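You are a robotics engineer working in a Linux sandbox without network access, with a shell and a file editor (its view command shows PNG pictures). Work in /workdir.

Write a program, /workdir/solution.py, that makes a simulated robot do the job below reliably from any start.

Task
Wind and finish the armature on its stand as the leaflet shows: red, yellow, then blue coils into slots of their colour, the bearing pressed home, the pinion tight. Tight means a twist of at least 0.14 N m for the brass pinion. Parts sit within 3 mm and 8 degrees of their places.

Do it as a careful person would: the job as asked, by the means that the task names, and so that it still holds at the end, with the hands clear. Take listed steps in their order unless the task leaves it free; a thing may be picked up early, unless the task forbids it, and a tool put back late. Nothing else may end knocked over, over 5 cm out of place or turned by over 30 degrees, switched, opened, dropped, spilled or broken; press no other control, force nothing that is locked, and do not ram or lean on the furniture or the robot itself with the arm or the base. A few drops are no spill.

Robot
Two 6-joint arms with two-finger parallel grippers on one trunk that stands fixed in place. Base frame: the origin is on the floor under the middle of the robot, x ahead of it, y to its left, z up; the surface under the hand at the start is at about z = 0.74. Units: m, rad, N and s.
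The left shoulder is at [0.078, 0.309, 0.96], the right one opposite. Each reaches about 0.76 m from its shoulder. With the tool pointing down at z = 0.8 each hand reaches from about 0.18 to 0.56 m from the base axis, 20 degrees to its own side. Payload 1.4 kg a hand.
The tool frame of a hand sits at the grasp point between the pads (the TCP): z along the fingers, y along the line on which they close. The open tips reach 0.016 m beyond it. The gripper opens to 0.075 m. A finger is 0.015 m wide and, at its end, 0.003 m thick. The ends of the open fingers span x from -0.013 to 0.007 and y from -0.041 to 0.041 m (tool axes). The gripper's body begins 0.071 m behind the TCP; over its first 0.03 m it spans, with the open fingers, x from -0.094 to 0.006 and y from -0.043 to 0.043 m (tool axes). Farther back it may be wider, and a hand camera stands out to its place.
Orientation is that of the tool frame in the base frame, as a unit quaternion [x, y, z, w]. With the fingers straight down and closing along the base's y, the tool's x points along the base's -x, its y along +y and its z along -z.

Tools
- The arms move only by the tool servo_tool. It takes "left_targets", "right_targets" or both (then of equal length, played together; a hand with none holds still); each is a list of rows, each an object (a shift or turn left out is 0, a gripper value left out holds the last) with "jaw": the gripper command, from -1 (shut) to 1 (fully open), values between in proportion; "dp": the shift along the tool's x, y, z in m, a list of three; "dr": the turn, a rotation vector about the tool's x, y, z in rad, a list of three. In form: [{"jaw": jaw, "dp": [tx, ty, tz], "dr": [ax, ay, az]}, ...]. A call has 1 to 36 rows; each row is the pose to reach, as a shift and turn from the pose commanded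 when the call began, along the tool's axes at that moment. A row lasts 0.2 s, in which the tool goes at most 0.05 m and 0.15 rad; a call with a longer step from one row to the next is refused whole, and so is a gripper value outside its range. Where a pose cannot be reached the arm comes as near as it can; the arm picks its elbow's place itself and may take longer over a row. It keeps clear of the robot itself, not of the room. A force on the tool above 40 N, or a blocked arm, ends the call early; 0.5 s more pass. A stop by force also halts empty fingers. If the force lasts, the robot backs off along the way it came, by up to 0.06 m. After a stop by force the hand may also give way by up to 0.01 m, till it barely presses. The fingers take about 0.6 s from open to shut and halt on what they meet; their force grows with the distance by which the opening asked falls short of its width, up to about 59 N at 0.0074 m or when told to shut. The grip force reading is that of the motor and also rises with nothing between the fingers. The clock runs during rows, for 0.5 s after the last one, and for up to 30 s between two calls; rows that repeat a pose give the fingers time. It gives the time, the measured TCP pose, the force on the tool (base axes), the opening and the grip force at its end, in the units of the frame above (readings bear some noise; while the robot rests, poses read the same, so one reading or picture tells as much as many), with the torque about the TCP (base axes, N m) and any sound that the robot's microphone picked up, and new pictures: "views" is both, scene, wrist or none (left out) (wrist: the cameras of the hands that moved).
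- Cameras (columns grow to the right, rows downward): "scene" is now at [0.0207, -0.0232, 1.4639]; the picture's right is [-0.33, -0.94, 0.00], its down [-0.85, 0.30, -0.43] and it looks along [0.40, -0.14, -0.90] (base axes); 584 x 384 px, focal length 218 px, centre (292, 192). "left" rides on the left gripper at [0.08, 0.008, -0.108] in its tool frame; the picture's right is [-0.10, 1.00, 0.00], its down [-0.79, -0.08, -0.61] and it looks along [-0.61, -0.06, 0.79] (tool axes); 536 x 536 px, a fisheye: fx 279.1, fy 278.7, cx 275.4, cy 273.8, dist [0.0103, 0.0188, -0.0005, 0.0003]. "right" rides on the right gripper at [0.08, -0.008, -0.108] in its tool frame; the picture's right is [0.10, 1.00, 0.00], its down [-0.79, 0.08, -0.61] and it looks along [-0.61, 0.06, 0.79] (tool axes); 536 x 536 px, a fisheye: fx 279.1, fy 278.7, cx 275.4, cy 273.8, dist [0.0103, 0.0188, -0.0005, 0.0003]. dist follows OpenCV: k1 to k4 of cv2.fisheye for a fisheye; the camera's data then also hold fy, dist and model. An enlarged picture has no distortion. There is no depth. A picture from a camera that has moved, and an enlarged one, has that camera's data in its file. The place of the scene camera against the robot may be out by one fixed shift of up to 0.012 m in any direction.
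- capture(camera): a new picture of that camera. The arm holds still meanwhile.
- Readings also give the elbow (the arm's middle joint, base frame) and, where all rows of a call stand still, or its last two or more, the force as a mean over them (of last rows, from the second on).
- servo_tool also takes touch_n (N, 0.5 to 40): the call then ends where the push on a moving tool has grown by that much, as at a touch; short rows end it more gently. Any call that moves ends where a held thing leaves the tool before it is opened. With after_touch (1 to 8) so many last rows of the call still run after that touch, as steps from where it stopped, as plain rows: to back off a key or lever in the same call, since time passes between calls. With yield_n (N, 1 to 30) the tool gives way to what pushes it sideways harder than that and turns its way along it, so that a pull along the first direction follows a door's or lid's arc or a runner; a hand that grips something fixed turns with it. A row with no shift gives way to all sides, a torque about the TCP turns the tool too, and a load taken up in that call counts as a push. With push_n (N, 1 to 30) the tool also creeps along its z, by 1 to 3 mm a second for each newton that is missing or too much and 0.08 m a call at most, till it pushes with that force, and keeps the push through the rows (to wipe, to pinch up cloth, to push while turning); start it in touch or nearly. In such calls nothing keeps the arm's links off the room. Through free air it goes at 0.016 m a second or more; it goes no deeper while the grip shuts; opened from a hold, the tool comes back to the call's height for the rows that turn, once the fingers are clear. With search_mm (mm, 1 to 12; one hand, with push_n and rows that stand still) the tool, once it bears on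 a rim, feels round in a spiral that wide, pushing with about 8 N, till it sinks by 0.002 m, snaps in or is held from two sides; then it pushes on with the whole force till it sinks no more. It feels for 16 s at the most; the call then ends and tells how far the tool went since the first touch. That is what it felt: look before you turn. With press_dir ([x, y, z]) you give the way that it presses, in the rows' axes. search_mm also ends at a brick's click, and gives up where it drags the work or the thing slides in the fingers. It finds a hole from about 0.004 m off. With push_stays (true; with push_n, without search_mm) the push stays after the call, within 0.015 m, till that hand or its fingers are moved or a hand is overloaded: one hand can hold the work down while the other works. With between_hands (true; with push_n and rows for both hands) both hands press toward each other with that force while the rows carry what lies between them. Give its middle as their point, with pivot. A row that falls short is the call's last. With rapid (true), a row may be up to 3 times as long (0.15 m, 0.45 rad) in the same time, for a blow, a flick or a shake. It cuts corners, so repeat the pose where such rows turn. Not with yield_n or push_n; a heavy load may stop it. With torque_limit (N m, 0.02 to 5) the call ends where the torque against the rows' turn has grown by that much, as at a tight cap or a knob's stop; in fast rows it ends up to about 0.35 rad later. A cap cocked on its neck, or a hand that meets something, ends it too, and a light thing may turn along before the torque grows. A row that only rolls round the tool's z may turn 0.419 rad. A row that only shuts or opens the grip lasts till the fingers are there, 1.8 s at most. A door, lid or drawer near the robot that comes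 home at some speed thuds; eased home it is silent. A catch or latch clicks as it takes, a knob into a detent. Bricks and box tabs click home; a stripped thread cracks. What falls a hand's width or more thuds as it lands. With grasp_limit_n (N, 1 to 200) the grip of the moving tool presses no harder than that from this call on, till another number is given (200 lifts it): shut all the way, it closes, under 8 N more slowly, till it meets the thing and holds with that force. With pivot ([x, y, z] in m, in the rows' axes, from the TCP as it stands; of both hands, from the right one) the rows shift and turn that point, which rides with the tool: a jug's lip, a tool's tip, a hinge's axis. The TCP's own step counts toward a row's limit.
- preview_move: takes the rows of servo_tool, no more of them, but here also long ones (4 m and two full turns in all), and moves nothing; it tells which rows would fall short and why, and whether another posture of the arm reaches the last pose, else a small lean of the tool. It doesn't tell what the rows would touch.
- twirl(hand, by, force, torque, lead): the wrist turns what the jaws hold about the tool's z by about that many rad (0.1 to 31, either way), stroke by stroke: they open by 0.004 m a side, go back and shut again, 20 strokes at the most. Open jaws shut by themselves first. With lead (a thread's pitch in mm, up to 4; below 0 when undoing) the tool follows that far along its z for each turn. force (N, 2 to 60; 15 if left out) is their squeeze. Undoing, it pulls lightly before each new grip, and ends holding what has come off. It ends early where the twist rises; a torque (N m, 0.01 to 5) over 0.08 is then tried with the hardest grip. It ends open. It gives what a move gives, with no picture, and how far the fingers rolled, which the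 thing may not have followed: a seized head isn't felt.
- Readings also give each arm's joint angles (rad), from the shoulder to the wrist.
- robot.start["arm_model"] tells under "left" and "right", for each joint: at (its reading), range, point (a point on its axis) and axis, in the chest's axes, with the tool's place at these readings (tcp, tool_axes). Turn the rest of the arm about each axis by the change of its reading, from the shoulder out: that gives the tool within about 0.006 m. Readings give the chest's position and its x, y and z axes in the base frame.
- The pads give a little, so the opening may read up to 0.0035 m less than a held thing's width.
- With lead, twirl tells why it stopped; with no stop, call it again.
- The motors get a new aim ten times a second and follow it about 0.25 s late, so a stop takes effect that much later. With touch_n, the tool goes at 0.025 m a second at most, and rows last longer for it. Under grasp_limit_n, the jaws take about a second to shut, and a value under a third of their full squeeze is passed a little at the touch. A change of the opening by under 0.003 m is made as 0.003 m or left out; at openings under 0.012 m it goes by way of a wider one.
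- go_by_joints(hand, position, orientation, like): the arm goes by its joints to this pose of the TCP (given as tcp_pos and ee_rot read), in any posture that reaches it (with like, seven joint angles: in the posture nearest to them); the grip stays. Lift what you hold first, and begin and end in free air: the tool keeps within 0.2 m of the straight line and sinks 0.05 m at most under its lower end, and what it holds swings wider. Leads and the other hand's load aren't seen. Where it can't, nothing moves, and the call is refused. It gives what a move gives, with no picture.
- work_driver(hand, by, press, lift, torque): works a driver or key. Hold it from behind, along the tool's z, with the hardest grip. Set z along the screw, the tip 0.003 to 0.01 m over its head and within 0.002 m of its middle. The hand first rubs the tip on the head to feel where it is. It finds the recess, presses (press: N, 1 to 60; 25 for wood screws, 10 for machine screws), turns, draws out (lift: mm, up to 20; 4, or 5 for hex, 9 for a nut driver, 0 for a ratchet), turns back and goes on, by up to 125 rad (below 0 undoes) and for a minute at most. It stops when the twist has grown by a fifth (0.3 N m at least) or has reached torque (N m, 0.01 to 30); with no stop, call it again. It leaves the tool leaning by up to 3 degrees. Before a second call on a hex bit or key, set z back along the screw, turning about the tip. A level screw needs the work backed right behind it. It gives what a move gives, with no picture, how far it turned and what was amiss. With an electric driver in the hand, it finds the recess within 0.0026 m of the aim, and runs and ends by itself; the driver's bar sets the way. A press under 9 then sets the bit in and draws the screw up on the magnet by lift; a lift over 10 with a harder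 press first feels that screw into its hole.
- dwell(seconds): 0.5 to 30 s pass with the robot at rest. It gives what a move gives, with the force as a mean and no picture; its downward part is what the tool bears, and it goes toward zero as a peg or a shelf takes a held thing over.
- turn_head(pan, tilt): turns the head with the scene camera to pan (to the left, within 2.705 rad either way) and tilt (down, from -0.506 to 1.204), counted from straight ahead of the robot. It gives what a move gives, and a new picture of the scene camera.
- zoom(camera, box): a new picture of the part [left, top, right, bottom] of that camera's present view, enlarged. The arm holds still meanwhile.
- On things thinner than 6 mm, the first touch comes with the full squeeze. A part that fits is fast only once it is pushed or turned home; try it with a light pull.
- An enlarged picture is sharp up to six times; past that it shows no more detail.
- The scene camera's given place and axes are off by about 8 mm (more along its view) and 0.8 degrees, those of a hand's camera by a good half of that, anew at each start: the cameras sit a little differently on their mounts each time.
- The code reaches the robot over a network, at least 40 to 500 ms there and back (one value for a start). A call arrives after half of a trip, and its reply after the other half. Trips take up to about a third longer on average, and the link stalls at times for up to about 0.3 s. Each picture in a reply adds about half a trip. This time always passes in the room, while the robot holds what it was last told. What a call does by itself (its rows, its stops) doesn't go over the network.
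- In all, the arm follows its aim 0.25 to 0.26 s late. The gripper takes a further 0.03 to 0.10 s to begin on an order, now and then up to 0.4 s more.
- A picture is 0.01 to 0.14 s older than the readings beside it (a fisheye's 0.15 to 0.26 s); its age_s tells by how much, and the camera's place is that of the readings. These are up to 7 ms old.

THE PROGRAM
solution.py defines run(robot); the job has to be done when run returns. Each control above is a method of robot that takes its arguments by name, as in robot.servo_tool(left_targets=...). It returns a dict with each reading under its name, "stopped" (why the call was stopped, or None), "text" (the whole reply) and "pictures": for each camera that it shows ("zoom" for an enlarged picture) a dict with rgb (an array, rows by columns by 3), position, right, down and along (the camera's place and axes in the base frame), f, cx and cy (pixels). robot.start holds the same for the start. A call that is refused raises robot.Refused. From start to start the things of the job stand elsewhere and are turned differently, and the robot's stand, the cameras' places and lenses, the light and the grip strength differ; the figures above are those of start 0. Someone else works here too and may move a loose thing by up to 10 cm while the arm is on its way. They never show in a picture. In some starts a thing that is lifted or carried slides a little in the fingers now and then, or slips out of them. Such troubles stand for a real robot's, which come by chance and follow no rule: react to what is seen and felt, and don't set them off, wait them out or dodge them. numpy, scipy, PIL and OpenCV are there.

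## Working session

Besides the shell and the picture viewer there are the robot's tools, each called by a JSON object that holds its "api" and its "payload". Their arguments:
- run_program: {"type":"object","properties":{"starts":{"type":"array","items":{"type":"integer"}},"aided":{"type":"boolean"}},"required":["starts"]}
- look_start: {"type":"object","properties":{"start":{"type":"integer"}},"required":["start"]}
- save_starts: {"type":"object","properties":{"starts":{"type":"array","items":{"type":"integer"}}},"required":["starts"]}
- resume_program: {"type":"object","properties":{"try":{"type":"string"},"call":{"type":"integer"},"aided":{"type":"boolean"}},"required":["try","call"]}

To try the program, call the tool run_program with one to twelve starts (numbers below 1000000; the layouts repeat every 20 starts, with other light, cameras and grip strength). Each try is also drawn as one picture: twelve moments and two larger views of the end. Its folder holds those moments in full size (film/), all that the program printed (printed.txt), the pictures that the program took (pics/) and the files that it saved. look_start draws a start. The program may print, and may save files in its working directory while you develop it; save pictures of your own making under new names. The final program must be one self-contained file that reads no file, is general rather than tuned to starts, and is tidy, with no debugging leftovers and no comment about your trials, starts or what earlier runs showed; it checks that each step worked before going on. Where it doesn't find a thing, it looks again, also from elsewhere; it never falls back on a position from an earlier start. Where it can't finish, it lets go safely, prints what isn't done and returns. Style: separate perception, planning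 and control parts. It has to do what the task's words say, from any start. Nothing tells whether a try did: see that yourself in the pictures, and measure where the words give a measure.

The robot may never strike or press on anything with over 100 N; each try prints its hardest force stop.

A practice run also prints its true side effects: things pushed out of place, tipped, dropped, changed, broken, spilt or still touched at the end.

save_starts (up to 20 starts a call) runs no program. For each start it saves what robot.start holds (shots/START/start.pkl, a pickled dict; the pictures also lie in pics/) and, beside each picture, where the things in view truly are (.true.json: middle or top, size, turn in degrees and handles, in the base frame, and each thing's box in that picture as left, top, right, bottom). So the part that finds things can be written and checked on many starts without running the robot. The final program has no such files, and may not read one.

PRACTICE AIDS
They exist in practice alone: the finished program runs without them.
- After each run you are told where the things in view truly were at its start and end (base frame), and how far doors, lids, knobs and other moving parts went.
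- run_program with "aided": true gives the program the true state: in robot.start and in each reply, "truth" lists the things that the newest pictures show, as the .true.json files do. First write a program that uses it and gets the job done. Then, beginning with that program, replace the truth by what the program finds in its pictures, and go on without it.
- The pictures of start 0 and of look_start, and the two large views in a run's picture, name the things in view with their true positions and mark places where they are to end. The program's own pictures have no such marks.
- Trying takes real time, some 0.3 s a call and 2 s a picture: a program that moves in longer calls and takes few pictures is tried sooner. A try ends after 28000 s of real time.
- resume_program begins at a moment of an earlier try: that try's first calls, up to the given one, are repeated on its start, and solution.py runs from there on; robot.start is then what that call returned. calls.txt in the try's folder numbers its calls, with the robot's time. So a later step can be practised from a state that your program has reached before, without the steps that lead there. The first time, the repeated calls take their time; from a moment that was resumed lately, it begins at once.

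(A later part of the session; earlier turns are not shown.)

```bash
cd /workdir && cat build.sh && wc -l src/* && cat src/80_job.py
```

```text
#!/bin/sh
# usage: build.sh [extra.py]   (with an extra file the dev harness and the "#dev" lines are included)
cd /workdir
if [ -n "$1" ]; then cat src/*.py dev/dbg.py "$@" > solution.py; else cat src/*.py | grep -v '#dev$' > solution.py; fi
python3 -m py_compile solution.py
    14 src/00_head.py
    91 src/10_geometry.py
   305 src/20_fit.py
   237 src/30_shapes.py
   133 src/40_find.py
    66 src/45_fallen.py
    71 src/50_kinematics.py
   102 src/55_plan.py
   194 src/57_grasps.py
    60 src/58_righting.py
   225 src/60_arm.py
   162 src/65_hand.py
   100 src/70_bench.py
   555 src/80_job.py
  2315 total
# ======================================================================================
# The job: what the hands' cameras see of the work
# ======================================================================================

def seen(name, view, shape, guess, leeway, reach, least=0.4):
    """The pose of a thing near its guess; after a poor match it is sought farther aside, nearer and deeper."""
    fit, sight = locate(view, shape, guess, leeway, reach), unit(guess[:3, 3] - view.eye)
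    for depth in (0, -0.01, 0.01):
        if fit.share < least + 0.15:
            other = locate(view, shape, shifted(guess, depth * sight), leeway, reach + 0.014)
            fit = other if other.share > fit.share + 0.1 else fit
    if fit.share < least:
        raise Mishap(f"the {name} is not seen where it should be")
    return fit.pose


def levelled(frame, height):
    """The frame set upright about the point at this height on its axis."""
    return upright(apply(frame, height * Z) - height * Z, heading_of(frame))


def cover(ring, height):
    """The cylinder, in millimetres, that a ring at this height hides."""
    return ring.radius / MM, height / MM, (height + ring.height) / MM


def see_held(hand, name, view, shape, headings=(0,)):
    """Learns how a thing lies in the fingers, in which it may have slid, or tipped about the pads."""
    pads, best = pose(apply(hand.tool, 0.7 * TIP)), None
    for tip in np.array([0, 8, -8, 16, -16, 24, -24]) * DEG:
        guess = nudged(pads, np.r_[ORIGIN, tip * hand.tool[:3, 1]]) @ inverse(pads) @ hand.held
        starts = [slide_onto(view, shape, guess @ upright(ORIGIN, turn), 0.008 if tip else 0.004) for turn in headings]
        fit = locate(view, shape, max(starts, key=lambda match: match[1])[0], spread(3, 4, 3), 0.002)
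        best = fit if best is None or fit.share > best.share else best
        if best.share > 0.55:
            break
    log("  in hand %.2f" % best.share, show(difference(best.pose, hand.held)))  #dev
    if best.share < 0.25:
        raise Mishap(f"the {name} is not seen in the fingers")
    hand.grasp = inverse(best.pose) @ hand.tool


# ======================================================================================
# The job: its steps
# ======================================================================================

class Job:
    """The steps of the leaflet, each with its checks, and what is done after a mishap."""

    def __init__(self, robot):
        self.bench = Bench(robot)
        self.hands = self.left, self.right = [Hand(robot, side, self.bench.obstacles) for side in ("left", "right")]
        self.loose, self.mouths = [CORE, *RINGS], {name: coil_mouths(name) for name in COIL_COLOURS}
        self.taken, self.fitted = {}, []

    def steps(self):
        return ([("looking over the bench", self.prepare), ("the core in its stand", self.mount_core)]
                + [(f"the {name} coils", partial(self.wind, name)) for name in COIL_COLOURS]
                + [(f"the {ring.name}", partial(self.fit_ring, ring)) for ring in RINGS])

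    def persist(self, step):
        """Does a step; after a mishap it lets go, looks over the bench and takes the step up anew."""
        for _ in range(6):
            try:
                return step()
            except Mishap as mishap:
                print("trying again:", mishap)
                self.stand_clear()
                self.look_again()
        raise Unfinished("it went amiss too often")

    def stand_clear(self):
        for hand in self.hands:
            hand.withdraw()

    def use(self, hand):
        for other in self.hands:
            if other is not hand:
                other.park()
        return hand

    def look_again(self):
        """Finds anew all that is still loose, since it may have been moved."""
        bench = self.bench
        for thing in self.loose:
            bench.forget(thing.name)
        bench.survey(self.loose)
        if any(self.mouths.values()) and not bench.survey([RACK]):
            bench.survey_coils()

    def sweep(self, near):
        """Brings a hand's camera over one tile of the bench after another, the nearest to this point first."""
        for tile in sorted(SEARCH_TILES, key=lambda tile: norm(tile - near)):
            hand = self.left if tile[1] > 0 else self.right
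            with suppress(Unfinished):
                self.use(hand).go(vantage(hand.kinematics, tile), hand.OPEN)
                yield hand, tile

    def find(self, thing):
        """Where a thing stands; what the head does not see is sought with the hands' cameras."""
        bench = self.bench
        if thing.name not in bench.places:
            self.stand_clear()
            missed = (bench.survey([thing], hand.look, [tile[:2]], 0.13) for hand, tile in self.sweep(0.5 * X))
            if bench.survey([thing]) and all(missed):
                raise Unfinished(f"the {thing.name} is nowhere to be seen")
        return bench.places[thing.name]

    def find_fallen(self, part, near):
        """The pose of a part that has fallen; the search goes on till it is seen plainly, or else the best sight counts."""
        best = 0.35, None
        for hand, tile in self.sweep(near):
            for rough in part.guesses(hand.look(tile, 0.13)):
                close = hand.look(apply(rough[0], part.middle), 0.065)
                for fit in (best_fit(close, part, guesses) for guesses in part.guesses(close)):
                    log("  fallen?", "%.2f" % fit.share, mm(apply(fit.pose, part.middle)), fit.pose[:3, 2], fit.pose[:3, 0])  #dev
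                    best = max(best, (fit.share, fit.pose), key=lambda match: match[0])
            if best[0] > 0.6:
                break
        if best[1] is None:
            raise Unfinished(f"the fallen {part.name} is nowhere to be seen")
        return best[1]

    def fetch(self, part, frame, goals):
        """Takes up a fallen part; returns the hand, the pose that it is to bring it to, and that pose's key if it is a goal."""
        hand, frame, grasp, end, key = plan_righting(self.hands, part, frame, goals, self.bench.free_spot())
        self.use(hand).go(shifted(frame @ grasp, 0.05 * Z), part_opening(part))
        for height in (0.02, 0):
            view = hand.look(apply(frame, part.middle), 0.05)
            frame = seen(part.name, view, part.shape, frame, part.leeway / 2, 0.01, 0.3)
            log("  fallen at", mm(apply(frame, part.middle)), frame[:3, 2], frame[:3, 0])  #dev
            hand.slide(shifted(frame @ grasp, height * Z))
        rep(hand, frame @ grasp, "  at fallen")  #dev
        hand.dip(apply(hand.tool, TIP), (hand.tool - frame @ grasp)[2, 3] + 4 * MM)
        hand.grip(part.name, part.width, 25)
        rep(hand, frame @ grasp, "  gripped")  #dev
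        hand.lift(inverse(frame) @ hand.tool, rings((part.width / 2, 0), (part.width / 2, part.height), count=2), 0.06)
        return hand, end, key

    def lay_down(self, hand, part, place):
        hand.set_down(place)
        rep(hand, place @ hand.grasp, "  laid")  #dev
        hand.release(part_opening(part))
        hand.rise(0.05)

    def recover_coil(self, name):
        """Finds a coil that has fallen and brings it to its slots or, where that is easier, back into the rack."""
        part, near = FALLEN_COILS[name], self.bench.places["rack"][:3, 3]
        ends = [*range(len(self.mouths[name])), *product(self.bench.free_places(), (1, -1))]
        goals = {into: self.bench.places["core"] @ self.mouths[name][into] if isinstance(into, int)
                 else self.bench.places["rack"] @ in_rack(*into) for into in ends}
        for _ in range(4):
            hand, place, into = self.fetch(part, self.find_fallen(part, near), goals)
            if into is not None:
                return self.deliver(hand, name, into)
            self.lay_down(hand, part, place)
            near = place[:3, 3]
        raise Mishap(f"the fallen {part.name} does not come upright")

    def stand_up(self, ring, part):
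        """Finds a ring that has fallen and, if it has tumbled, stands it on the bench again."""
        goals, place = dict(enumerate(leaning(part, self.bench.free_spot() + part.middle, (-15, 0, 15)))), self.taken[ring]
        self.bench.forget(ring.name)
        for _ in range(4):
            frame = self.find_fallen(part, place[:3, 3])
            if lean_of(frame) < 20 * DEG:
                return self.bench.note(ring, levelled(frame, part.middle[2]))
            hand, place, _ = self.fetch(part, frame, goals)
            self.lay_down(hand, part, place)
        raise Mishap(f"the fallen {part.name} does not come upright")

    def prepare(self):
        """Finds the things with the head, and shows each hand where they are."""
        bench = self.bench
        for hand in self.hands:
            hand.park()
        bench.turn_head()
        bench.note_leaflet()
        bench.survey((STAND, RACK, CORE))
        for thing in (STAND, RACK, CORE):
            self.find(thing)
        bench.survey_coils()
        bench.survey(RINGS)
        bench.forget("unseen")
        for hand, landmarks in ((self.left, (STAND, RACK)), (self.right, (STAND, CORE))):
            self.calibrate(self.use(hand), landmarks)

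    def calibrate(self, hand, landmarks):
        """Brings a hand's readings into line with what the head has seen; a poor sight is taken anew from aside."""
        for thing, reach in zip(landmarks, (0.04, 0.015)):
            known = self.find(thing)
            for turn in (0, 25, -25):
                heading = hand.kinematics.bearing(known[:3, 3]) + turn * DEG
                tip = np.r_[known[:2, 3], 0.90 if thing is CORE else 0.84] - 0.05 * radial(heading)
                hand.go(nearest_pose(hand.kinematics, hand_at(tip, heading, 20 * DEG)))
                if not hand.fingers_seen:
                    hand.find_fingers()
                view = hand.look(known[:3, 3], thing.radius + reach + (0.075 if thing is RACK else 0.012))
                fit = locate_landmark(view, thing.shape, known, reach)
                log("  calibrate", hand.side, thing.name, "%.2f" % fit.share, show(difference(fit.pose, known)))  #dev
                if fit.share > 0.55 and hand.fingers_seen:
                    hand.calibrate(fit.pose, known)
                    break
            else:
                raise Mishap(f"the {hand.side} camera does not see both its fingers and the {thing.name}")

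    def mount_core(self):
        """Moves the core from its holder into the stand's socket."""
        bench, core, stand = self.bench, self.find(CORE), self.find(STAND)
        hand, grasp, way_round = plan_core(self.hands, core, shifted(stand, SEAT * Z))
        log("--- core", hand.side, round(facing(core @ grasp) / DEG), round(facing(stand @ way_round @ grasp) / DEG))  #dev
        self.use(hand).go(shifted(core @ grasp, 0.045 * Z), hand.OPEN)
        for height in (0.02, 0):
            core = seen("core", hand.look(core[:3, 3] - 0.01 * Z, 0.042), core_shape, core, spread(8, 1.5, 2), 0.008)
            hand.slide(shifted(core @ grasp, height * Z))
        hand.grip("core", 60 * MM, 40)
        bench.forget("core")
        hand.lift(grasp, CORE_POINTS, 0.06, CORE_WEIGHT)
        hand.go(shifted(stand @ way_round @ grasp, (SEAT + 0.055) * Z))

        def sight(hidden):
            nonlocal stand
            stand = seen("stand", hand.look(stand[:3, 3] + 0.03 * Z, 0.1), stand_shape, stand, spread(8, 1.5, 2), 0.012)
            see_held(hand, "core", hand.look(hand.tool[:3, 3], 0.042), core_shape)
            log("  core over stand", show(difference(inverse(stand @ way_round) @ hand.held, pose(SEAT * Z))))  #dev
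            return shifted(levelled(stand, 0.03) @ way_round @ hand.grasp, (SEAT + SOCKET_DEPTH) * Z)

        hand.insert("core", sight, CORE_END, 0.055 - SOCKET_DEPTH, 0.016, 1.3 * MM)
        hand.slide(shifted(sight(0.016), -(SOCKET_DEPTH + 0.004) * Z), learn=0)
        if (sight(SOCKET_DEPTH) - hand.tool)[2, 3] < SOCKET_DEPTH - 8 * MM:
            raise Mishap("the core does not go down in its stand")
        hand.release(hand.OPEN)
        seat = shifted(stand, SEAT * Z) @ way_round
        core = seen("core", hand.look(hand.tool[:3, 3], 0.042), core_shape, seat, spread(5, 2, 2), 0.008)
        off = difference(core, seat)
        log("  core seated", show(off))  #dev
        if off[2] > 1.5 * MM or norm(off[3:5]) > 2 * DEG or abs(off[5]) > 6 * DEG:
            raise Mishap("the core does not sit in its stand")
        bench.note(CORE, shifted(bench.places["stand"], SEAT * Z))
        self.loose.remove(CORE)
        hand.rise(0.03)

    def wind(self, name):
        """Puts both coils of a colour into their slots."""
        mouths = self.mouths[name]
        if len(self.bench.racked(name)) < len(mouths):
            hand = self.hover(0.045)
            mouths[:] = [mouth for mouth in mouths if not self.coil_is_home(hand, name, self.bench.places["core"], mouth)]
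        while mouths:
            if not self.bench.racked(name):
                self.recover_coil(name)
                continue
            for carry in plan_winding(self.hands, self.bench, name, mouths):
                log("---", name, carry.place, carry.into, carry.hand.side, round(180 - lean_of(carry.grasp) / DEG), "%.1f" % carry.score)  #dev
                self.take_coil(self.use(carry.hand), carry.place, carry.grasp)
                self.deliver(carry.hand, name, carry.into)

    def deliver(self, hand, name, into):
        """Puts the held coil into a mouth of the core, given by its index, or into a place of the rack with its bow."""
        if isinstance(into, int):
            self.insert_coil(hand, name, self.mouths[name][into])
            del self.mouths[name][into]
        else:
            self.rack_coil(hand, name, *into)
        hand.rise(0.03)

    def hover(self, height):
        """Brings a hand to where it sees the armature, its fingertips at this height over the slots."""
        core = self.bench.places["core"][:3, 3]
        hand = min(self.hands, key=lambda hand: norm(hand.kinematics.points[0] - core))
        bearing = hand.kinematics.bearing(core)
        self.use(hand).go(nearest_pose(hand.kinematics, hand_at(core + height * Z, bearing, 15 * DEG)), hand.OPEN)
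        return hand

    def take_coil(self, hand, place, grasp):
        """Draws the coil in this place out of the rack."""
< truncated lines 298-315 >
... returns the target's pose."""
        def sight(hidden):
            nonlocal target
            low, high = apply(target @ mouth, -0.015 * Z), apply(hand.held, COIL_HEIGHTS[name] * MM * Z)
            view = hand.look((low + high) / 2, 0.028 + 0.32 * norm(high - low))
            target = seen("coil's place", view, shape, target, spread(8, 1.5, 2), 0.008, 0.33)
            see_held(hand, "coil", view, partial(coil_shape, name, hidden / MM))
            log("  coil in mouth", show(difference(inverse(target @ mouth) @ hand.held, np.eye(4))))  #dev
            return target @ mouth @ hand.grasp

        hand.go(target @ mouth @ COIL_HOVER @ hand.grasp)
        hand.insert(f"{name} coil", sight, ORIGIN, COIL_HOVER[2, 3], depth, tolerance)
        hand.release(COIL_OPENING)
        return target

    def insert_coil(self, hand, name, mouth):
        core = self.enter_coil(hand, name, wound_core(name), self.bench.places["core"], mouth, COIL_ENTRY, 1.0 * MM)
        self.bench.obstacles.post("coils", core[:3, 3], (25, (SEAT - COIL_DEPTH) / MM + COIL_HEIGHTS[name]))
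        if not self.coil_is_home(hand, name, core, mouth):
            raise Mishap(f"the {name} coil is not down in its slots")

    def coil_is_home(self, hand, name, core, mouth):
        view = hand.look(core[:3, 3] + 0.005 * Z, 0.042)
        core = seen("core", view, wound_core(name), core, spread(6, 1, 1), 0.008)
        shape, home = partial(coil_shape, name, COIL_DEPTH / MM), pose(-COIL_DEPTH * Z)
        coil = locate(view, shape, core @ mouth @ home, spread((1, 1, 8), 2, 2), 0.006)
        off = difference(inverse(core @ mouth) @ coil.pose, home)
        log("  coil seated %.2f" % coil.share, show(off))  #dev
        return coil.share > 0.24 and off[2] < 3.5 * MM and norm(off[:2]) < 4 * MM

    def rack_coil(self, hand, name, place, bow):
        shape = partial(rack_shape, self.bench.free_places())
        self.enter_coil(hand, name, shape, self.bench.places["rack"], rack_mouth(place, bow), 12 * MM, 1.2 * MM)
        self.bench.note_coil(place, name, bow)

    def fit_ring(self, ring):
        """Brings a ring down the shaft to its seat; after a mishap it first looks where the ring has got to."""
        core, height = self.bench.places["core"], None
        if ring in self.taken:
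            hand = self.hover(0.085)
            core, height = self.seek_on_shaft(hand, core, ring)
            if height is None and ring is PINION:
                self.stand_up(ring, FALLEN_PINION)
        if height is None:
            hand, tilt, on_bench, at_shaft = plan_ring(self.hands, ring, self.find(ring), core)
            log("---", ring.name, hand.side, round(tilt / DEG), round(on_bench / DEG), round(at_shaft / DEG))  #dev
            self.take_ring(self.use(hand), ring, tilt, on_bench)
            hand.go(over(core, 0.082, hand.grasp, at_shaft))
            core, height = self.lower_ring(hand, ring, core, np.inf)
        self.bench.forget(ring.name)
        for _ in range(4):
            if height > RING_RESTS[ring]:
                self.grip_on_shaft(hand, core, ring, height)
                core, height = self.lower_ring(hand, ring, core, height + 2.5 * MM)
        if height > RING_RESTS[ring]:
            raise Mishap(f"the {ring.name} has not gone down the shaft")
        if ring is BEARING:
            self.press_home(hand, core, ring, height)
        if ring is PINION:
            hand = self.screw_tight(hand, core, ring, height)
        if ring is not BAND:
            self.straighten(hand, core, ring)
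        self.loose.remove(ring)
        self.fitted.append(cover(ring, RING_SEATS[ring]))
        hand.rise(0.04)

    def take_ring(self, hand, ring, tilt, heading):
        """Picks a ring up from the bench and learns how it lies in the fingers."""
        frame, opening = self.bench.places[ring.name], ring_opening(ring)
        tool = lambda height: hand_at(frame[:3, 3] + (RING_GRIPS[ring] + height) * Z, heading, tilt)
        hand.go(tool(0.035), opening)
        for height, reach in ((0.012, 0.016), (0, 0.005)):
            view = hand.look(frame[:3, 3] + ring.height / 2 * Z, ring.radius * 1.1 + reach)
            frame = seen(ring.name, view, ring.shape, ring.best_heading(view, frame, reach)[0], spread(6, 1, 5), 0.002)
            log("  ring at", mm(frame[:3, 3]), "%.1f" % (lean_of(frame) / DEG))  #dev
            hand.settle(tool(height), 1.2 * MM + height)
        rep(hand, tool(0), "  at ring")  #dev
        middle = apply(inverse(hand.tool), frame[:3, 3]) * (1, 0, 1)
        grasp = inverse(upright(apply(hand.tool, middle), heading_of(frame))) @ hand.tool
        hand.grip(ring.name, 2 * ring.radius, ring_squeeze(ring))
        self.bench.forget(ring.name)
        self.taken[ring] = frame
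        hand.lift(grasp, ring_points(ring), 0.03)
        see_held(hand, ring.name, hand.look(hand.held[:3, 3], max(0.024, 1.2 * ring.radius)), ring.shape, ring.headings)

    def see_armature(self, hand, core, ring, height=None):
        """The armature's pose and a close picture of the ring at this height on it, or else in the fingers."""
        near = hand.held[:3, 3] if height is None else apply(core, (height + ring.height / 2) * Z)
        wide, close = hand.look(apply(core, 0.025 * Z), 0.055), hand.look(near, max(0.024, 1.25 * ring.radius))
        if height is None:
            see_held(hand, ring.name, close, ring.shape, ring.headings)
            height = (inverse(core) @ hand.held)[2, 3]
        shape = partial(armature_shape, self.fitted + [cover(ring, height)])
        rough = seen("armature", wide, shape, core, spread(6, 0.5, 2), 0.008, 0.3)
        return fit_shape([wide, close], shape, core, spread(6, 0.5, 2), 0.7 * MM, rough).pose, close

    def match_on_shaft(self, hand, core, ring, height):
        """How well a ring is seen on the shaft round about this height, the armature's pose and the ring's height."""
        core, close = self.see_armature(hand, core, ring, height)
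        shape, guess = partial(on_shaft, ring.shape), core @ pose(height * Z)
        starts = [slide_onto(close, shape, guess @ upright(rise * Z, turn), 0.002)
                  for rise in np.arange(-6, 11, 2) * MM for turn in ring.headings]
        fit = locate(close, shape, max(starts, key=lambda match: match[1])[0], spread(3, 0.5, 5), 0.002)
        log("  on shaft %.2f" % fit.share, mm((inverse(core) @ fit.pose)[:3, 3]), "core", show(difference(core, self.bench.places["core"])))  #dev
        return fit.share, core, (inverse(core) @ fit.pose)[2, 3]

    def see_on_shaft(self, hand, core, ring, height):
        share, core, height = self.match_on_shaft(hand, core, ring, height)
        if share < 0.3:
            raise Mishap(f"the {ring.name} is not seen on the shaft")
        return core, height

    def seek_on_shaft(self, hand, core, ring):
        """The armature's pose and a ring's height on it, wherever it may have come to rest; None if it is not on."""
        best = 0.3, core, None
        for height in (RING_RESTS[ring] - 2 * MM, *(entry - 4 * MM for entry, _ in RING_GATES[ring][::-1])):
            if best[0] < 0.45:
                best = max(best, self.match_on_shaft(hand, core, ring, height), key=lambda match: match[0])
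        if best[2] is not None:
            top = (SEAT + best[2] + ring.height) / MM
            self.bench.obstacles.post(f"fitted {ring.name}", self.bench.places["core"][:3, 3], (ring.radius / MM, top))
        return best[1:]

    def grip_on_shaft(self, hand, core, ring, height):
        frame = core @ pose(height * Z)
        hand.settle(pose(apply(frame, RING_GRIPS[ring] * Z) - hand.tool[:3, :3] @ TIP, hand.tool[:3, :3]), 1.2 * MM)
        hand.grip(ring.name, 2 * ring.radius, 15)
        hand.grasp, hand.load = inverse(frame) @ hand.tool, ring_points(ring)

    def lower_ring(self, hand, ring, core, below):
        """Brings the held ring down, lining it up above each place below this height where the shaft widens.

        Lets go, and returns the armature's pose and the ring's height on it.
        """
        core, passed = self.see_armature(hand, core, ring)[0], True
        for entry, tolerance in RING_GATES[ring]:
            if passed and entry < below:
                hand.slide(over(core, entry + 4.5 * MM, hand.grasp, facing(hand.tool)))
                core, passed = self.pass_gate(hand, ring, core, entry, tolerance, 8 if entry == TOP else 3)
                if entry == TOP and not passed:
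                    raise Mishap(f"the {ring.name} does not go over the shaft")
                hand.put_back = None
        if passed:
            hand.slide(over(core, RING_DROPS[ring], hand.grasp, facing(hand.tool)), learn=0)
        hand.release(ring_opening(ring))
        core, height = self.seek_on_shaft(hand, core, ring)
        if height is None:
            raise Mishap(f"the {ring.name} is not seen on the shaft")
        return core, height

    def pass_gate(self, hand, ring, core, entry, tolerance, tries):
        """Eases the held ring down past this height; where it catches, it tries a little to each side."""
        for attempt in range(tries):
            if attempt:
                hand.dip(hand.held[:3, 3], -5 * MM)
            offset = 0.35 * MM * np.sqrt(max(attempt - 1, 0)) * radial(facing(hand.tool) + 2.4 * (attempt - 2))
            core, gap = self.aim_ring(hand, ring, core, entry, offset, tolerance)
            for _ in range(2):
                if gap > -1.5 * MM:
                    hand.dip(hand.held[:3, 3], gap + 3.5 * MM)
                    core, _ = self.see_armature(hand, core, ring)
                    gap = (inverse(core) @ hand.held)[2, 3] - entry
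                    log("  dipped", mm((inverse(core) @ hand.held)[:3, 3]), "gap %.1f" % (gap / MM), "lean", np.degrees(core[:2, 2]))  #dev
            if gap < -1.5 * MM:
                return core, True
        return core, False

    def aim_ring(self, hand, ring, core, entry, offset, tolerance):
        """Holds the ring where a dip of the arm lands it on the axis; returns the armature's pose and the gap."""
        for attempt in range(10):
            core, _ = self.see_armature(hand, core, ring)
            bottom, on_core = hand.held[:3, 3], inverse(core) @ hand.held
            gap = on_core[2, 3] - entry
            landing = hand.kinematics.forward(hand.dipped(bottom, gap)) @ inverse(hand.grasp)
            miss = apply(core, entry * Z) + offset - landing[:3, 3]
            log("  on core", mm(on_core[:3, 3]), "tip %.1f" % (lean_of(on_core) / DEG), "gap %.1f miss" % (gap / MM), mm(miss), "lean", np.degrees(core[:2, 2]))  #dev
            if gap < -1.5 * MM:
                return core, gap
            if lean_of(on_core) > 3 * DEG or norm(miss[:2]) > 4 * MM or not 1 * MM < gap < 8 * MM:
                hand.slide(over(core, entry + 4.5 * MM, hand.grasp, facing(hand.tool)))
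            elif norm(miss[:2]) > tolerance * max(1, attempt / 2.5):
                hand.trim(bottom, miss, tolerance)
            else:
                return core, gap
        raise Mishap(f"the {ring.name} does not come to rest over the shaft")

    def straighten(self, hand, core, ring):
        """Sets the armature upright, by a ring on its shaft, if it has come to lean in its socket."""
        for _ in range(4):
            core, height = self.see_on_shaft(hand, core, ring, RING_SEATS[ring])
            if lean_of(core) < 1.5 * DEG:
                return
            self.grip_on_shaft(hand, core, ring, height)
            tip = apply(hand.tool, TIP)
            hand.trim(tip, (SOCKET_FLOOR - tip[2]) * core[:3, 2] * (1, 1, 0), 0.6 * MM)
            hand.release(ring_opening(ring))
        raise Mishap("the armature leans in its stand")

    def press_home(self, hand, core, ring, height):
        """Presses a ring down with the fingertips' corners, one at each side of the shaft."""
        for force in (24, 28, 32, 35):
            axes, top = hand_axes(facing(hand.tool), 10 * DEG), apply(core, (height + ring.height) * Z)
            goal = pose(top + 3.5 * MM * Z - axes @ CORNER, axes)
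            hand.set_jaw(ring_opening(ring), 3)
            hand.settle(goal, 1.5 * MM)
            hand.line_up(lambda: goal, lambda: CORNER, 0.8 * MM)
            hand.set_jaw(12.5 * MM, 3)
            corner = apply(hand.tool, CORNER)
            hand.dip(corner, corner[2] - top[2] + 3 * MM)
            snapped = hand.push(force)
            log("  pushed", force, mm(apply(hand.tool, CORNER) - top), hand.force)  #dev
            hand.dip(corner, -6 * MM)
            hand.set_jaw(ring_opening(ring), 3)
            core, height = self.see_on_shaft(hand, core, ring, height)
            if height < RING_SEATS[ring] + (1.2 if snapped else 0.6 if force > 30 else 0) * MM:
                return
        raise Mishap(f"the {ring.name} does not go home")

    def screw_tight(self, hand, core, ring, height):
        """Runs a ring down its thread under a light grip, then turns it under a hard one till it is tight."""
        tip = lambda: apply(core, (height + 7 * MM) * Z)
        turner, first, last = plan_strokes(self.hands, tip())
        if turner is not hand:
            hand.rise(0.04)
            hand = self.use(turner)
            hand.go(hand_at(tip() + 0.025 * Z, (first + last) / 2, SCREW_TILT), SCREW_OPENING)
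            core, height = self.see_on_shaft(hand, core, ring, height)
        hand.settle(hand_at(tip(), facing(hand.tool), SCREW_TILT), 1.5 * MM)
        before = np.inf
        for _ in range(int(12 * np.pi / (first - last))):
            hand.swing(apply(hand.tool, TIP), first - facing(hand.tool))
            core, height = self.see_on_shaft(hand, core, ring, height)
            goal = hand_at(tip(), first, SCREW_TILT)
            log("  tip off", mm(apply(hand.tool, TIP) - tip()))  #dev
            hand.line_up(lambda: goal, lambda: TIP, 1.5 * MM, 2.5 * MM)
            if height < RING_SEATS[ring] + (1.2 if height > before - 0.1 * MM else 0.3) * MM:
                hand.grip(ring.name, 2 * ring.radius, 55)
                tight = hand.twist(apply(hand.tool, TIP), last - first, TIGHT)
            else:
                hand.grip(ring.name, 2 * ring.radius, 10)
                hand.swing(apply(hand.tool, TIP), last - first)
                tight = False
            hand.release(SCREW_OPENING)
            if tight:
                return hand
            before = height
        raise Mishap(f"the {ring.name} does not come tight")


def run(robot):
    """Does the steps in their order; where one cannot be done, it says what is left. The hands end clear."""
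    job = Job(robot)
    steps = job.steps()
    try:
        while steps:
            job.persist(steps[0][1])
            steps.pop(0)
    except Exception as reason:
        log(traceback.format_exc()[-1500:])  #dev
        print(f"stopped, since {reason}; not done: {', '.join(name for name, _ in steps)}")
    with suppress(Unfinished, robot.Refused):
        job.stand_clear()
```

```bash
cd /workdir && cat dev/e44.py && cat dev/dbg.py && cat dev/full.py
```

```text
_lift=Hand.lift; DONE=set(); CUR=[None]; RNG=[None]
def lift(s,grasp,load,height,weight=0.0,put_back=None):
    if CUR[0] in DONE: return _lift(s,grasp,load,height,weight,put_back)
    DONE.add(CUR[0]); h=RNG[0].uniform(0.025,0.045) if weight else RNG[0].uniform(0.025,0.05)
    s.grasp,s.load,s.weight=grasp,load,weight
    path=np.array([s.joints,*s.line(shifted(s.tool,h*Z),0.008)]); aims=s.led(path); s.send(aims)
    s.weight=0; s.set_jaw(s.width+6*MM,2); s.grasp=s.put_back=None
    print('DROPPED',CUR[0],mm(h)); raise Mishap('dropped')
Hand.lift=lift
def run(robot):
    job=Job(begin(robot)); RNG[0]=np.random.default_rng(int(abs(robot.start['left_tcp_pos'][0])*1e4))
    steps=job.steps(); job.mouths={n:[] for n in job.mouths}
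    for name,step in steps[:2]+steps[5:]:
        CUR[0]=name
        try: job.persist(step); checkpoint(name.split()[-1],job)
        except Exception as e:
            print('FAILED',name,e); job.stand_clear()
            if 'core' in name: break
    job.stand_clear()
# ---- development harness (not part of the final program)
import pickle,io,os,time,traceback
np.set_printoptions(precision=2,suppress=True,linewidth=200)
class Proxy:
    def __init__(s,robot,calls=0): s.robot=robot; s.calls=calls; s.start=robot.start; s.Refused=robot.Refused; s.truth={}
    def __getattr__(s,name):
        f=getattr(s.robot,name)
        def call(**k):
            s.calls+=1; r=f(**k)
            for t in (r.get('truth') or []): s.truth.setdefault(t['name'],[]); 
            if r.get('truth'): s.last_truth=r['truth']
            if 'zoom' in (r.get('pictures') or {}): s.rgb=r['pictures']['zoom']['rgb']
            with open('replies.txt','a') as fh: fh.write('[%d] %s %s\n%s\n'%(s.calls,name,{a:(len(b) if a.endswith('targets') else b) for a,b in k.items()},r['text']))
            if r.get('stopped'): print('   [%d] STOPPED %s'%(s.calls,r['stopped']))
            if r.get('heard'): print('   [%d] heard %s'%(s.calls,r['heard']))
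            return r
        return call
PX=None
class _P(pickle.Pickler):
    def persistent_id(s,o):
        if isinstance(o,Proxy): return 'PX'
        if isinstance(o,Thing) or (callable(o) and getattr(o,'__name__',None) in globals() and globals()[o.__name__] is o and getattr(o,'__module__',None)==__name__):
            return next((k for k,v in globals().items() if v is o),None)
class _U(pickle.Unpickler):
    def persistent_load(s,k): return globals()[k]
def checkpoint(name,job):
    with open('ck_%s.pkl'%name,'wb') as f: _P(f).dump((PX.calls,job))
    print('== checkpoint',name,'call',PX.calls)
def restore(robot,path):
    global PX
    PX=Proxy(robot); PX.calls,job=_U(open(path,'rb')).load(); return job
def begin(robot):
    global PX
    PX=Proxy(robot); return PX
def mm(v): return np.round(np.asarray(v)*1e3,1)
def show(d): return '%s %s'%(mm(d[:3]),np.round(np.degrees(d[3:]),1))
def log(*a): print('[%d]'%PX.calls,*a)
def _overlay(view,shape,frame):
    im=np.clip(view.rgb*(150/max(60,np.median(view.rgb))),0,255).astype(np.uint8)
    p=Probes(view,shape,frame); p.scan(5); m=p.misses(frame) if len(p.points) else []
    for uv,x in zip(p.pixels,m):
        cv2.circle(im,tuple(np.rint(uv*8).astype(int)),9,(0,255,0) if abs(x)<1.2 else (255,160,0) if abs(x)<6 else (255,0,255),-1,cv2.LINE_AA,3)
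    return im
_locate=locate
def locate(view,shape,guess,leeway,reach):
    fit=_locate(view,shape,guess,leeway,reach); name=getattr(shape,'func',shape).__name__[:-6]
    os.makedirs('fits',exist_ok=True)
    cv2.imwrite('fits/%03d_%s.jpg'%(PX.calls,name),_overlay(view,shape,fit.pose)[...,::-1],[1,92])
    with open('fits/%03d_%s.pkl'%(PX.calls,name),'wb') as f: _P(f).dump((view.pose,PX.calls,shape,guess,leeway,reach,fit.pose))
    with open('fits/log.txt','a') as f: f.write('[%d] %s share %.2f off %s\n'%(PX.calls,name,fit.share,show(difference(fit.pose,guess))))
    return fit
class J: pass
def rep(a,goal,tag):
    log(tag,show(difference(goal,a.tool)),'dq',mm(a.aim-a.joints),'F',a.force,'w %.1f'%(a.width*1e3))
_follow=Arm.follow
def _f(s,path,opening=None,learn=0.0):
    q0=s.joints.copy(); leads={k:v.copy() for k,v in s.leads.items()}; path=list(path)
    try: _follow(s,path,opening,learn)
    finally:
        with open('moves.pkl','ab') as f: pickle.dump((PX.calls,s.side,q0,np.array(path),s.joints.copy(),leads,s.weight,learn,s.aim.copy()),f)
Arm.follow=_f
def keep(name,v): pickle.dump((v.rgb.astype(np.float16),v.pose,v.focal,v.centre),open('%s.pkl'%name,'wb'))
_look=Camera.look
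def _l(s,point,radius):
    v=_look(s,point,radius); os.makedirs('views',exist_ok=True)
    pickle.dump((s.white,v.pose,v.focal,v.centre,cv2.imencode('.png',PX.rgb)[1]),open('views/%03d.pkl'%PX.calls,'wb')); return v
Camera.look=_l
import sys,builtins
def log(*a):
    with open('log.txt','a') as f: builtins.print('[%d]'%PX.calls,*a,file=f)
    if VERBOSE: builtins.print('[%d]'%PX.calls,*a)
VERBOSE=False
def print(*a,**k):
    if k: return builtins.print(*a,**k)
    log(*a)
    if not VERBOSE and not str(a[0]).startswith('=='): builtins.print('[%d]'%PX.calls,*a)
_run=run
_persist=Job.persist
def _p(s,step):
    r=_persist(s,step); n=getattr(step,'args',None); n=(n[0] if isinstance(n[0],str) else n[0].name) if n else step.__name__
    checkpoint(n,s); return r
Job.persist=_p
def run(robot):
    try: _run(begin(robot))
    except Exception: print(traceback.format_exc()[-1200:])
```

```bash
cd /workdir && ./build.sh && cp solution.py dev/solution_interim.py && sed -n 1,100p src/70_bench.py && ls && ls runs 2>/dev/null | tail; grep -n "RING_RESTS\|RING_SEATS\|RING_GATES\|RING_DROPS" src/5*.py src/30*.py | head
```

```text
# ======================================================================================
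# The job: where things are, and looking for them
# ======================================================================================

class Bench:
    """What is known of the things on the bench, from the head's camera."""

    TILES = [(0.47, -0.3), (0.47, -0.02), (0.47, 0.2), (0.33, -0.45), (0.6, -0.45), (0.3, -0.15), (0.6, -0.15), (0.35, 0.3)]

    def __init__(self, robot):
        self.robot, self.obstacles = robot, Obstacles()
        self.places, self.coils, self.leaflet, self.camera = {}, {}, None, None
        self.obstacles.post("unseen", ORIGIN, (1000, 175))

    def turn_head(self, pan=-0.2, tilt=0.8):
        self.camera = Camera(self.robot, "scene", self.robot.turn_head(pan=pan, tilt=tilt)["pictures"]["scene"])

    def note_leaflet(self):
        """Notes the leaflet, which leans back, as an obstacle; its pictures must not be taken for the things."""
        self.leaflet = find_leaflet(self.camera.look(np.array([0.55, -0.08, BENCH]), 0.36))
        if self.leaflet is not None:
            left, right = self.leaflet
            frame = upright(right, np.arctan2(*(left - right)[1::-1]))
            steps = [(-20 - 0.25 * top, top) for top in (40, 90, 150, 210, 280)]
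            self.obstacles.walls("leaflet", frame, *[((0, y), (norm(left - right) / MM, y), 30, top) for y, top in steps])

    def could_stand(self, thing, eye, point):
        taken = [name for name in ("stand", "rack", "holder") if name in self.obstacles.groups and name != thing.name]
        free = all(self.obstacles.clearance(point[None], set(self.obstacles.groups) - {name}) > 0 for name in taken)
        foot = np.r_[point[:2], BENCH]
        return 0.18 < point[0] < 0.78 and abs(point[1]) < 0.7 and free and before_leaflet(self.leaflet, eye, foot)

    def survey(self, things, look=None, tiles=TILES, radius=0.17):
        """Looks over the bench for these things, with the head unless told otherwise; returns those not found."""
        missing, look = list(things), look or self.camera.look
        for x, y in tiles:
            if not missing:
                break
            view = look(np.array([x, y, BENCH]), radius)
            for thing in list(missing):
                for guess, score in thing.sightings(view, partial(self.could_stand, thing, view.eye))[:2]:
                    if score > 0.45 and self.confirm(thing, guess, look):
                        missing.remove(thing)
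                        break
        return missing

    def confirm(self, thing, guess, look):
        """Takes a closer look at a sighting and notes the thing if it is there."""
        view = look(guess[:3, 3], thing.radius * 1.6 + 0.01)
        start, score = slide_onto(view, thing.shape, guess, 0.012) if thing.squared else thing.best_heading(view, guess, 4 * MM)
        fit = fit_shape([view], thing.shape, start, spread(8, 0.7, 4), 3 * MM)
        log("  found", thing.name, mm(on_bench(view, fit.pose, thing.origin)[:3, 3]), "%.2f %.2f" % (score, fit.share))  #dev
        if score < 0.5 and fit.share < 0.5:
            return False
        self.note(thing, upright(on_bench(view, fit.pose, thing.origin)[:3, 3], wrap(heading_of(fit.pose), np.pi)))
        return True

    def note(self, thing, frame):
        """Records where a thing stands, also as an obstacle."""
        self.places[thing.name] = frame
        if thing is STAND:
            self.obstacles.walls("stand", frame, *[((x, -45), (x, 45), 18, 14) for x in (-33, 0, 33)], ((0, 0), (0, 0), 21, 43))
        elif thing is RACK:
            self.obstacles.walls("rack", frame, *[((x, -110), (x, 110), 19, RACK_TOP) for x in (-18, 18)])
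        elif thing is CORE:
            top = (frame[2, 3] - BENCH) / MM
            self.obstacles.post("core", frame[:3, 3], (30, top), (7, top + 29), (5.5, top + 67))
            if "stand" not in self.places or norm((frame - self.places["stand"])[:2, 3]) > 0.04:
                self.obstacles.post("holder", frame[:3, 3], (26, 28))
        else:
            self.obstacles.post(thing.name, frame[:3, 3], (thing.radius / MM, thing.height / MM))

    def note_coil(self, place, name, bow):
        self.coils[place] = name, bow
        y = RACK_PLACES[place] + 2 * bow
        self.obstacles.walls(place, self.places["rack"], ((-21, y), (21, y), 4.5, RACK_FLOOR + COIL_HEIGHTS[name]))

    def free_places(self):
        return set(range(len(RACK_PLACES))) - set(self.coils)

    def racked(self, name):
        return {place for place, coil in self.coils.items() if coil[0] == name}

    def free_spot(self):
        """A place on the bench with room to lay something down, if possible one that both hands reach."""
        spots = [np.array([0.35, y, BENCH]) for y in (0.04, 0.14, -0.25, -0.4)]
        return max(spots, key=lambda spot: min(self.obstacles.clearance(spot[None]), 0.06))

    def survey_coils(self):
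        rack = self.places["rack"]
        for place in list(self.coils):
            self.forget(place)
        for place, coil in find_coils(self.camera.look(rack[:3, 3] + 0.03 * Z, 0.095), rack).items():
            self.note_coil(place, *coil)

    def forget(self, name):
        for record in (self.places, self.coils, self.obstacles.groups):
            record.pop(name, None)


__pycache__
build.sh
dev
mont.py
pics
runs
shots
solution.py
src
start0
view
067_start6442
067_start7703
067_start8864
067_start9125
068_start21
068_start22
068_start23
068_start24
068_start25
068_start26
src/57_grasps.py:120:RING_SEATS = {BAND: 1.2 * MM, COLLAR: 28.5 * MM, FAN: 36 * MM, BEARING: 46.9 * MM, PINION: 55.2 * MM}
src/57_grasps.py:124:RING_GATES = {BAND: [(HEADS, 1 * MM)], COLLAR: [(TOP, 0.8 * MM), (SHOULDER, 0.5 * MM)],
src/57_grasps.py:126:RING_DROPS = {BAND: 4 * MM, COLLAR: 36 * MM, FAN: 40 * MM, BEARING: 58 * MM, PINION: 62 * MM}
src/57_grasps.py:127:RING_RESTS = {BAND: 3.5 * MM, COLLAR: 30.5 * MM, FAN: 38 * MM, BEARING: 52 * MM, PINION: 62.5 * MM}
src/57_grasps.py:174:                put = best_heading(hand, apply(core, grip), tilt * DEG, opening, (RING_SEATS[ring], 0.09), ARMATURE)
```

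```bash
cd /workdir && cat src/45_fallen.py && cat src/58_righting.py
```

```text
# ======================================================================================
# Perception: things that have fallen and may lie any way up
# ======================================================================================

def fallen_coils(name, view):
    """Groups of poses in which a coil's wire lies on copper, one group for each patch of its sleeve's colour."""
    top = COIL_HEIGHTS[name] - 3.4
    half = np.vstack([np.linspace((LEG, 0, 2), (LEG, 0, top - 6), 9), [(LEG - 2.5, 0, top - 1.5), (14, 2, top), (7, 4, top)]])
    wire = (np.vstack([half, half[::-1] * (-1, 1, 1)]) - (0, 4.4, top)) * MM
    turns = Rotation.from_euler("yxz", list(product(range(-30, 31, 15), range(0, 360, 15), range(0, 360, 6))), True).as_matrix()
    sleeves = COIL_COLOURS[name](view.hsv)
    mask = cv2.dilate((sleeves | is_wire(view.hsv)).astype(np.uint8), np.ones((3, 3), np.uint8)) * 2.0 - 1
    spokes = np.einsum("tij,pj->tpi", turns, wire)
    for middle, _, _, length in patches(view, sleeves, BENCH, 1 * MM):
        group = []
        for level in np.array([3, 14, 26, 40, 55]) * MM if 8 * MM < length < 36 * MM else ():
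            sleeve = view.on_level(view.project(np.r_[middle, BENCH]), BENCH + level)
            pixels = np.clip(view.project(sleeve + spokes), 0, view.size - 1)
            on_wire = mask[pixels[..., 1].round().astype(int), pixels[..., 0].round().astype(int)]
            runs = np.linalg.norm(np.diff(pixels, axis=1), axis=-1) / view.pixels_per_metre(sleeve)
            scores = (runs * np.minimum(on_wire[:, 1:], on_wire[:, :-1])).sum(1) / (2 * (top + 12) * MM)
            scores[level + spokes[..., 2].min(1) < -10 * MM] = 0
            for bow in (1, -1):
                best = (scores * (bow * turns[:, :, 1] @ (view.eye - sleeve) > 0)).argmax()
                if scores[best] > 0.3:
                    group.append(pose(sleeve, turns[best]) @ pose(np.array([0, -4.4, -top]) * MM))
        if group:
            yield group


def tumbled_pinion(eye):
    """The pinion's rims, seen from any side."""
    outline = Outline(eye)
    outline.silhouette(rings((7.2, 0), (7.7, 0.5), (7.7, 4.4)), any_edge, 30)
    outline.hide(12.7, 4.5, 17.5)
    outline.silhouette(rings((13.0, 4.41), (13.0, 17.56)), EDGE_OF[is_brass], 60)
    outline.hide(7.4, 0.2, 4.2)
    if abs(unit(eye)[2]) > 0.45:
        outline.circle(*((4.36, 17.56) if eye[2] > 0 else (4.8, 0)), any_edge, count=40)
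    return outline


def fallen_pinions(view):
    """Groups of poses, one for each patch of brass: standing on either end, or lying in any direction."""
    attitudes = [(0, 0, 8.8), (0, 180, 8.8), *((heading, 90, 12.7) for heading in range(0, 360, 15))]
    for middle, _, width, length in patches(view, is_brass(view.hsv), BENCH, 2 * MM):
        if width > 12 * MM and length < 50 * MM:
            yield [upright(view.on_level(view.project(np.r_[middle, BENCH]), BENCH + level * MM), heading * DEG)
                   @ pose(ORIGIN, rotation(lean * DEG * X)) @ pose(-8.8 * MM * Z) for heading, lean, level in attitudes]


Part = namedtuple("Part", "name shape guesses leeway middle width height rest spins")
FALLEN_PINION = Part("pinion", tumbled_pinion, fallen_pinions, spread(10, 4, 0.2), middle=8.8 * MM * Z,
                     width=25.6 * MM, height=17.6 * MM, rest=13 * MM, spins=6)
FALLEN_COILS = {name: Part(f"{name} coil", partial(coil_shape, name, 0), partial(fallen_coils, name), spread(10, 10, 10),
                           middle=max(height - 28, 25) * MM * Z, width=COIL_WIDTH, height=height * MM, rest=4 * MM, spins=1)
                for name, height in COIL_HEIGHTS.items()}


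def best_fit(view, part, guesses):
    """The best of the fits that start from these rough poses."""
    starts = sorted((slide_onto(view, part.shape, guess, 3 * MM) for guess in guesses), key=lambda match: -match[1])
    rough = [fit_shape([view], part.shape, start, part.leeway, 4 * MM).pose for start, _ in starts[:8]]
    return max((fit_shape([view], part.shape, start, part.leeway, 1.5 * MM) for start in rough), key=lambda fit: fit.share)


# ======================================================================================
# Planning: how a fallen part is stood up again
# ======================================================================================

TRUNK = 0.17


def part_opening(part):
    return part.width + 15 * MM


def leaning(part, point, leans):
    """Poses with a part's middle at this point, in every heading, leant about its x by so many degrees."""
    return [upright(point, heading * DEG) @ pose(ORIGIN, rotation(lean * DEG * X)) @ pose(-part.middle)
            for heading in range(0, 360, 30) for lean in leans]


def low_rating(hand, tool, part):
    """The rating of a pose in which the fingertips may touch what is under them, but nothing else may."""
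    if tool[2, 2] > -0.55 or abs(tool[2, 1]) > 0.6:
        return -np.inf
    points = hand_points(part.width, hand.mount)
    body = apply(tool, points[points[:, 2] < -0.05])
    room = min(hand.obstacles.clearance(body), body[:, 2].min() - BENCH, body[:, 0].min() - TRUNK)
    if room < 3 * MM:
        return -np.inf
    sight = np.linspace(hand.mount[:3, 3], 2 * TIP, 12)
    elbow_room = hand.obstacles.clearance(apply(tool, np.vstack([points, sight])), ("rack", "stand", *ARMATURE))
    cramped = max(16 - room / MM, 0) + 1.5 * max(15 - elbow_room / MM, 0)
    return rating(hand, lifted(tool, 0.008, 0.05), part_opening(part)) - cramped - 30 * abs(tool[2, 1]) - 5 * (1 + tool[2, 2])


def plan_righting(hands, part, frame, goals, spot):
    """The next move toward one of the goals: straight there, or to lie at a spot in a better direction.

    Returns the hand, the part's pose as it is gripped, the grasp, the pose to end in, and its key if it is a goal.
    """
    grasps = [hand_at(part.middle, side * np.pi / 2, tilt * DEG) for side in (1, -1) for tilt in range(-176, 180, 4)]
    starts = [frame @ upright(ORIGIN, spin * np.pi / part.spins) for spin in range(part.spins)]
    rests = leaning(part, spot + part.rest * Z, (90, -90))

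    def ratings(frames, wanted):
        return np.array([[[low_rating(hand, frame @ grasp, part) if wanted[i, j] else -np.inf
                           for j, grasp in enumerate(grasps)] for i, hand in enumerate(hands)] for frame in frames])

    anything = np.ones((len(hands), len(grasps)), bool)
    picks, puts = ratings(starts, anything), ratings(goals.values(), anything)
    scores = picks.max(0) + puts
    if scores.max() < -30:
        stops = ratings(rests, np.maximum(picks.max(0), puts.max(0)) > -40)
        onward = (stops + puts.max(0)).max((1, 2), initial=-45, keepdims=True)
        scores = np.vstack([scores, picks.max(0) + stops + onward - 5])
    if scores.max() < -110:
        raise Unfinished(f"no hand can pick up the fallen {part.name}")
    end, i, j = np.unravel_index(scores.argmax(), scores.shape)
    key, place = [*goals.items(), *product([None], rests)][end]
    log("--- right", part.name, hands[i].side, "grasp", (j % 89) * 4 - 176, "end", end, key, "%.1f" % scores.max())  #dev
    return hands[i], starts[picks[:, i, j].argmax()], grasps[j], place, key
```

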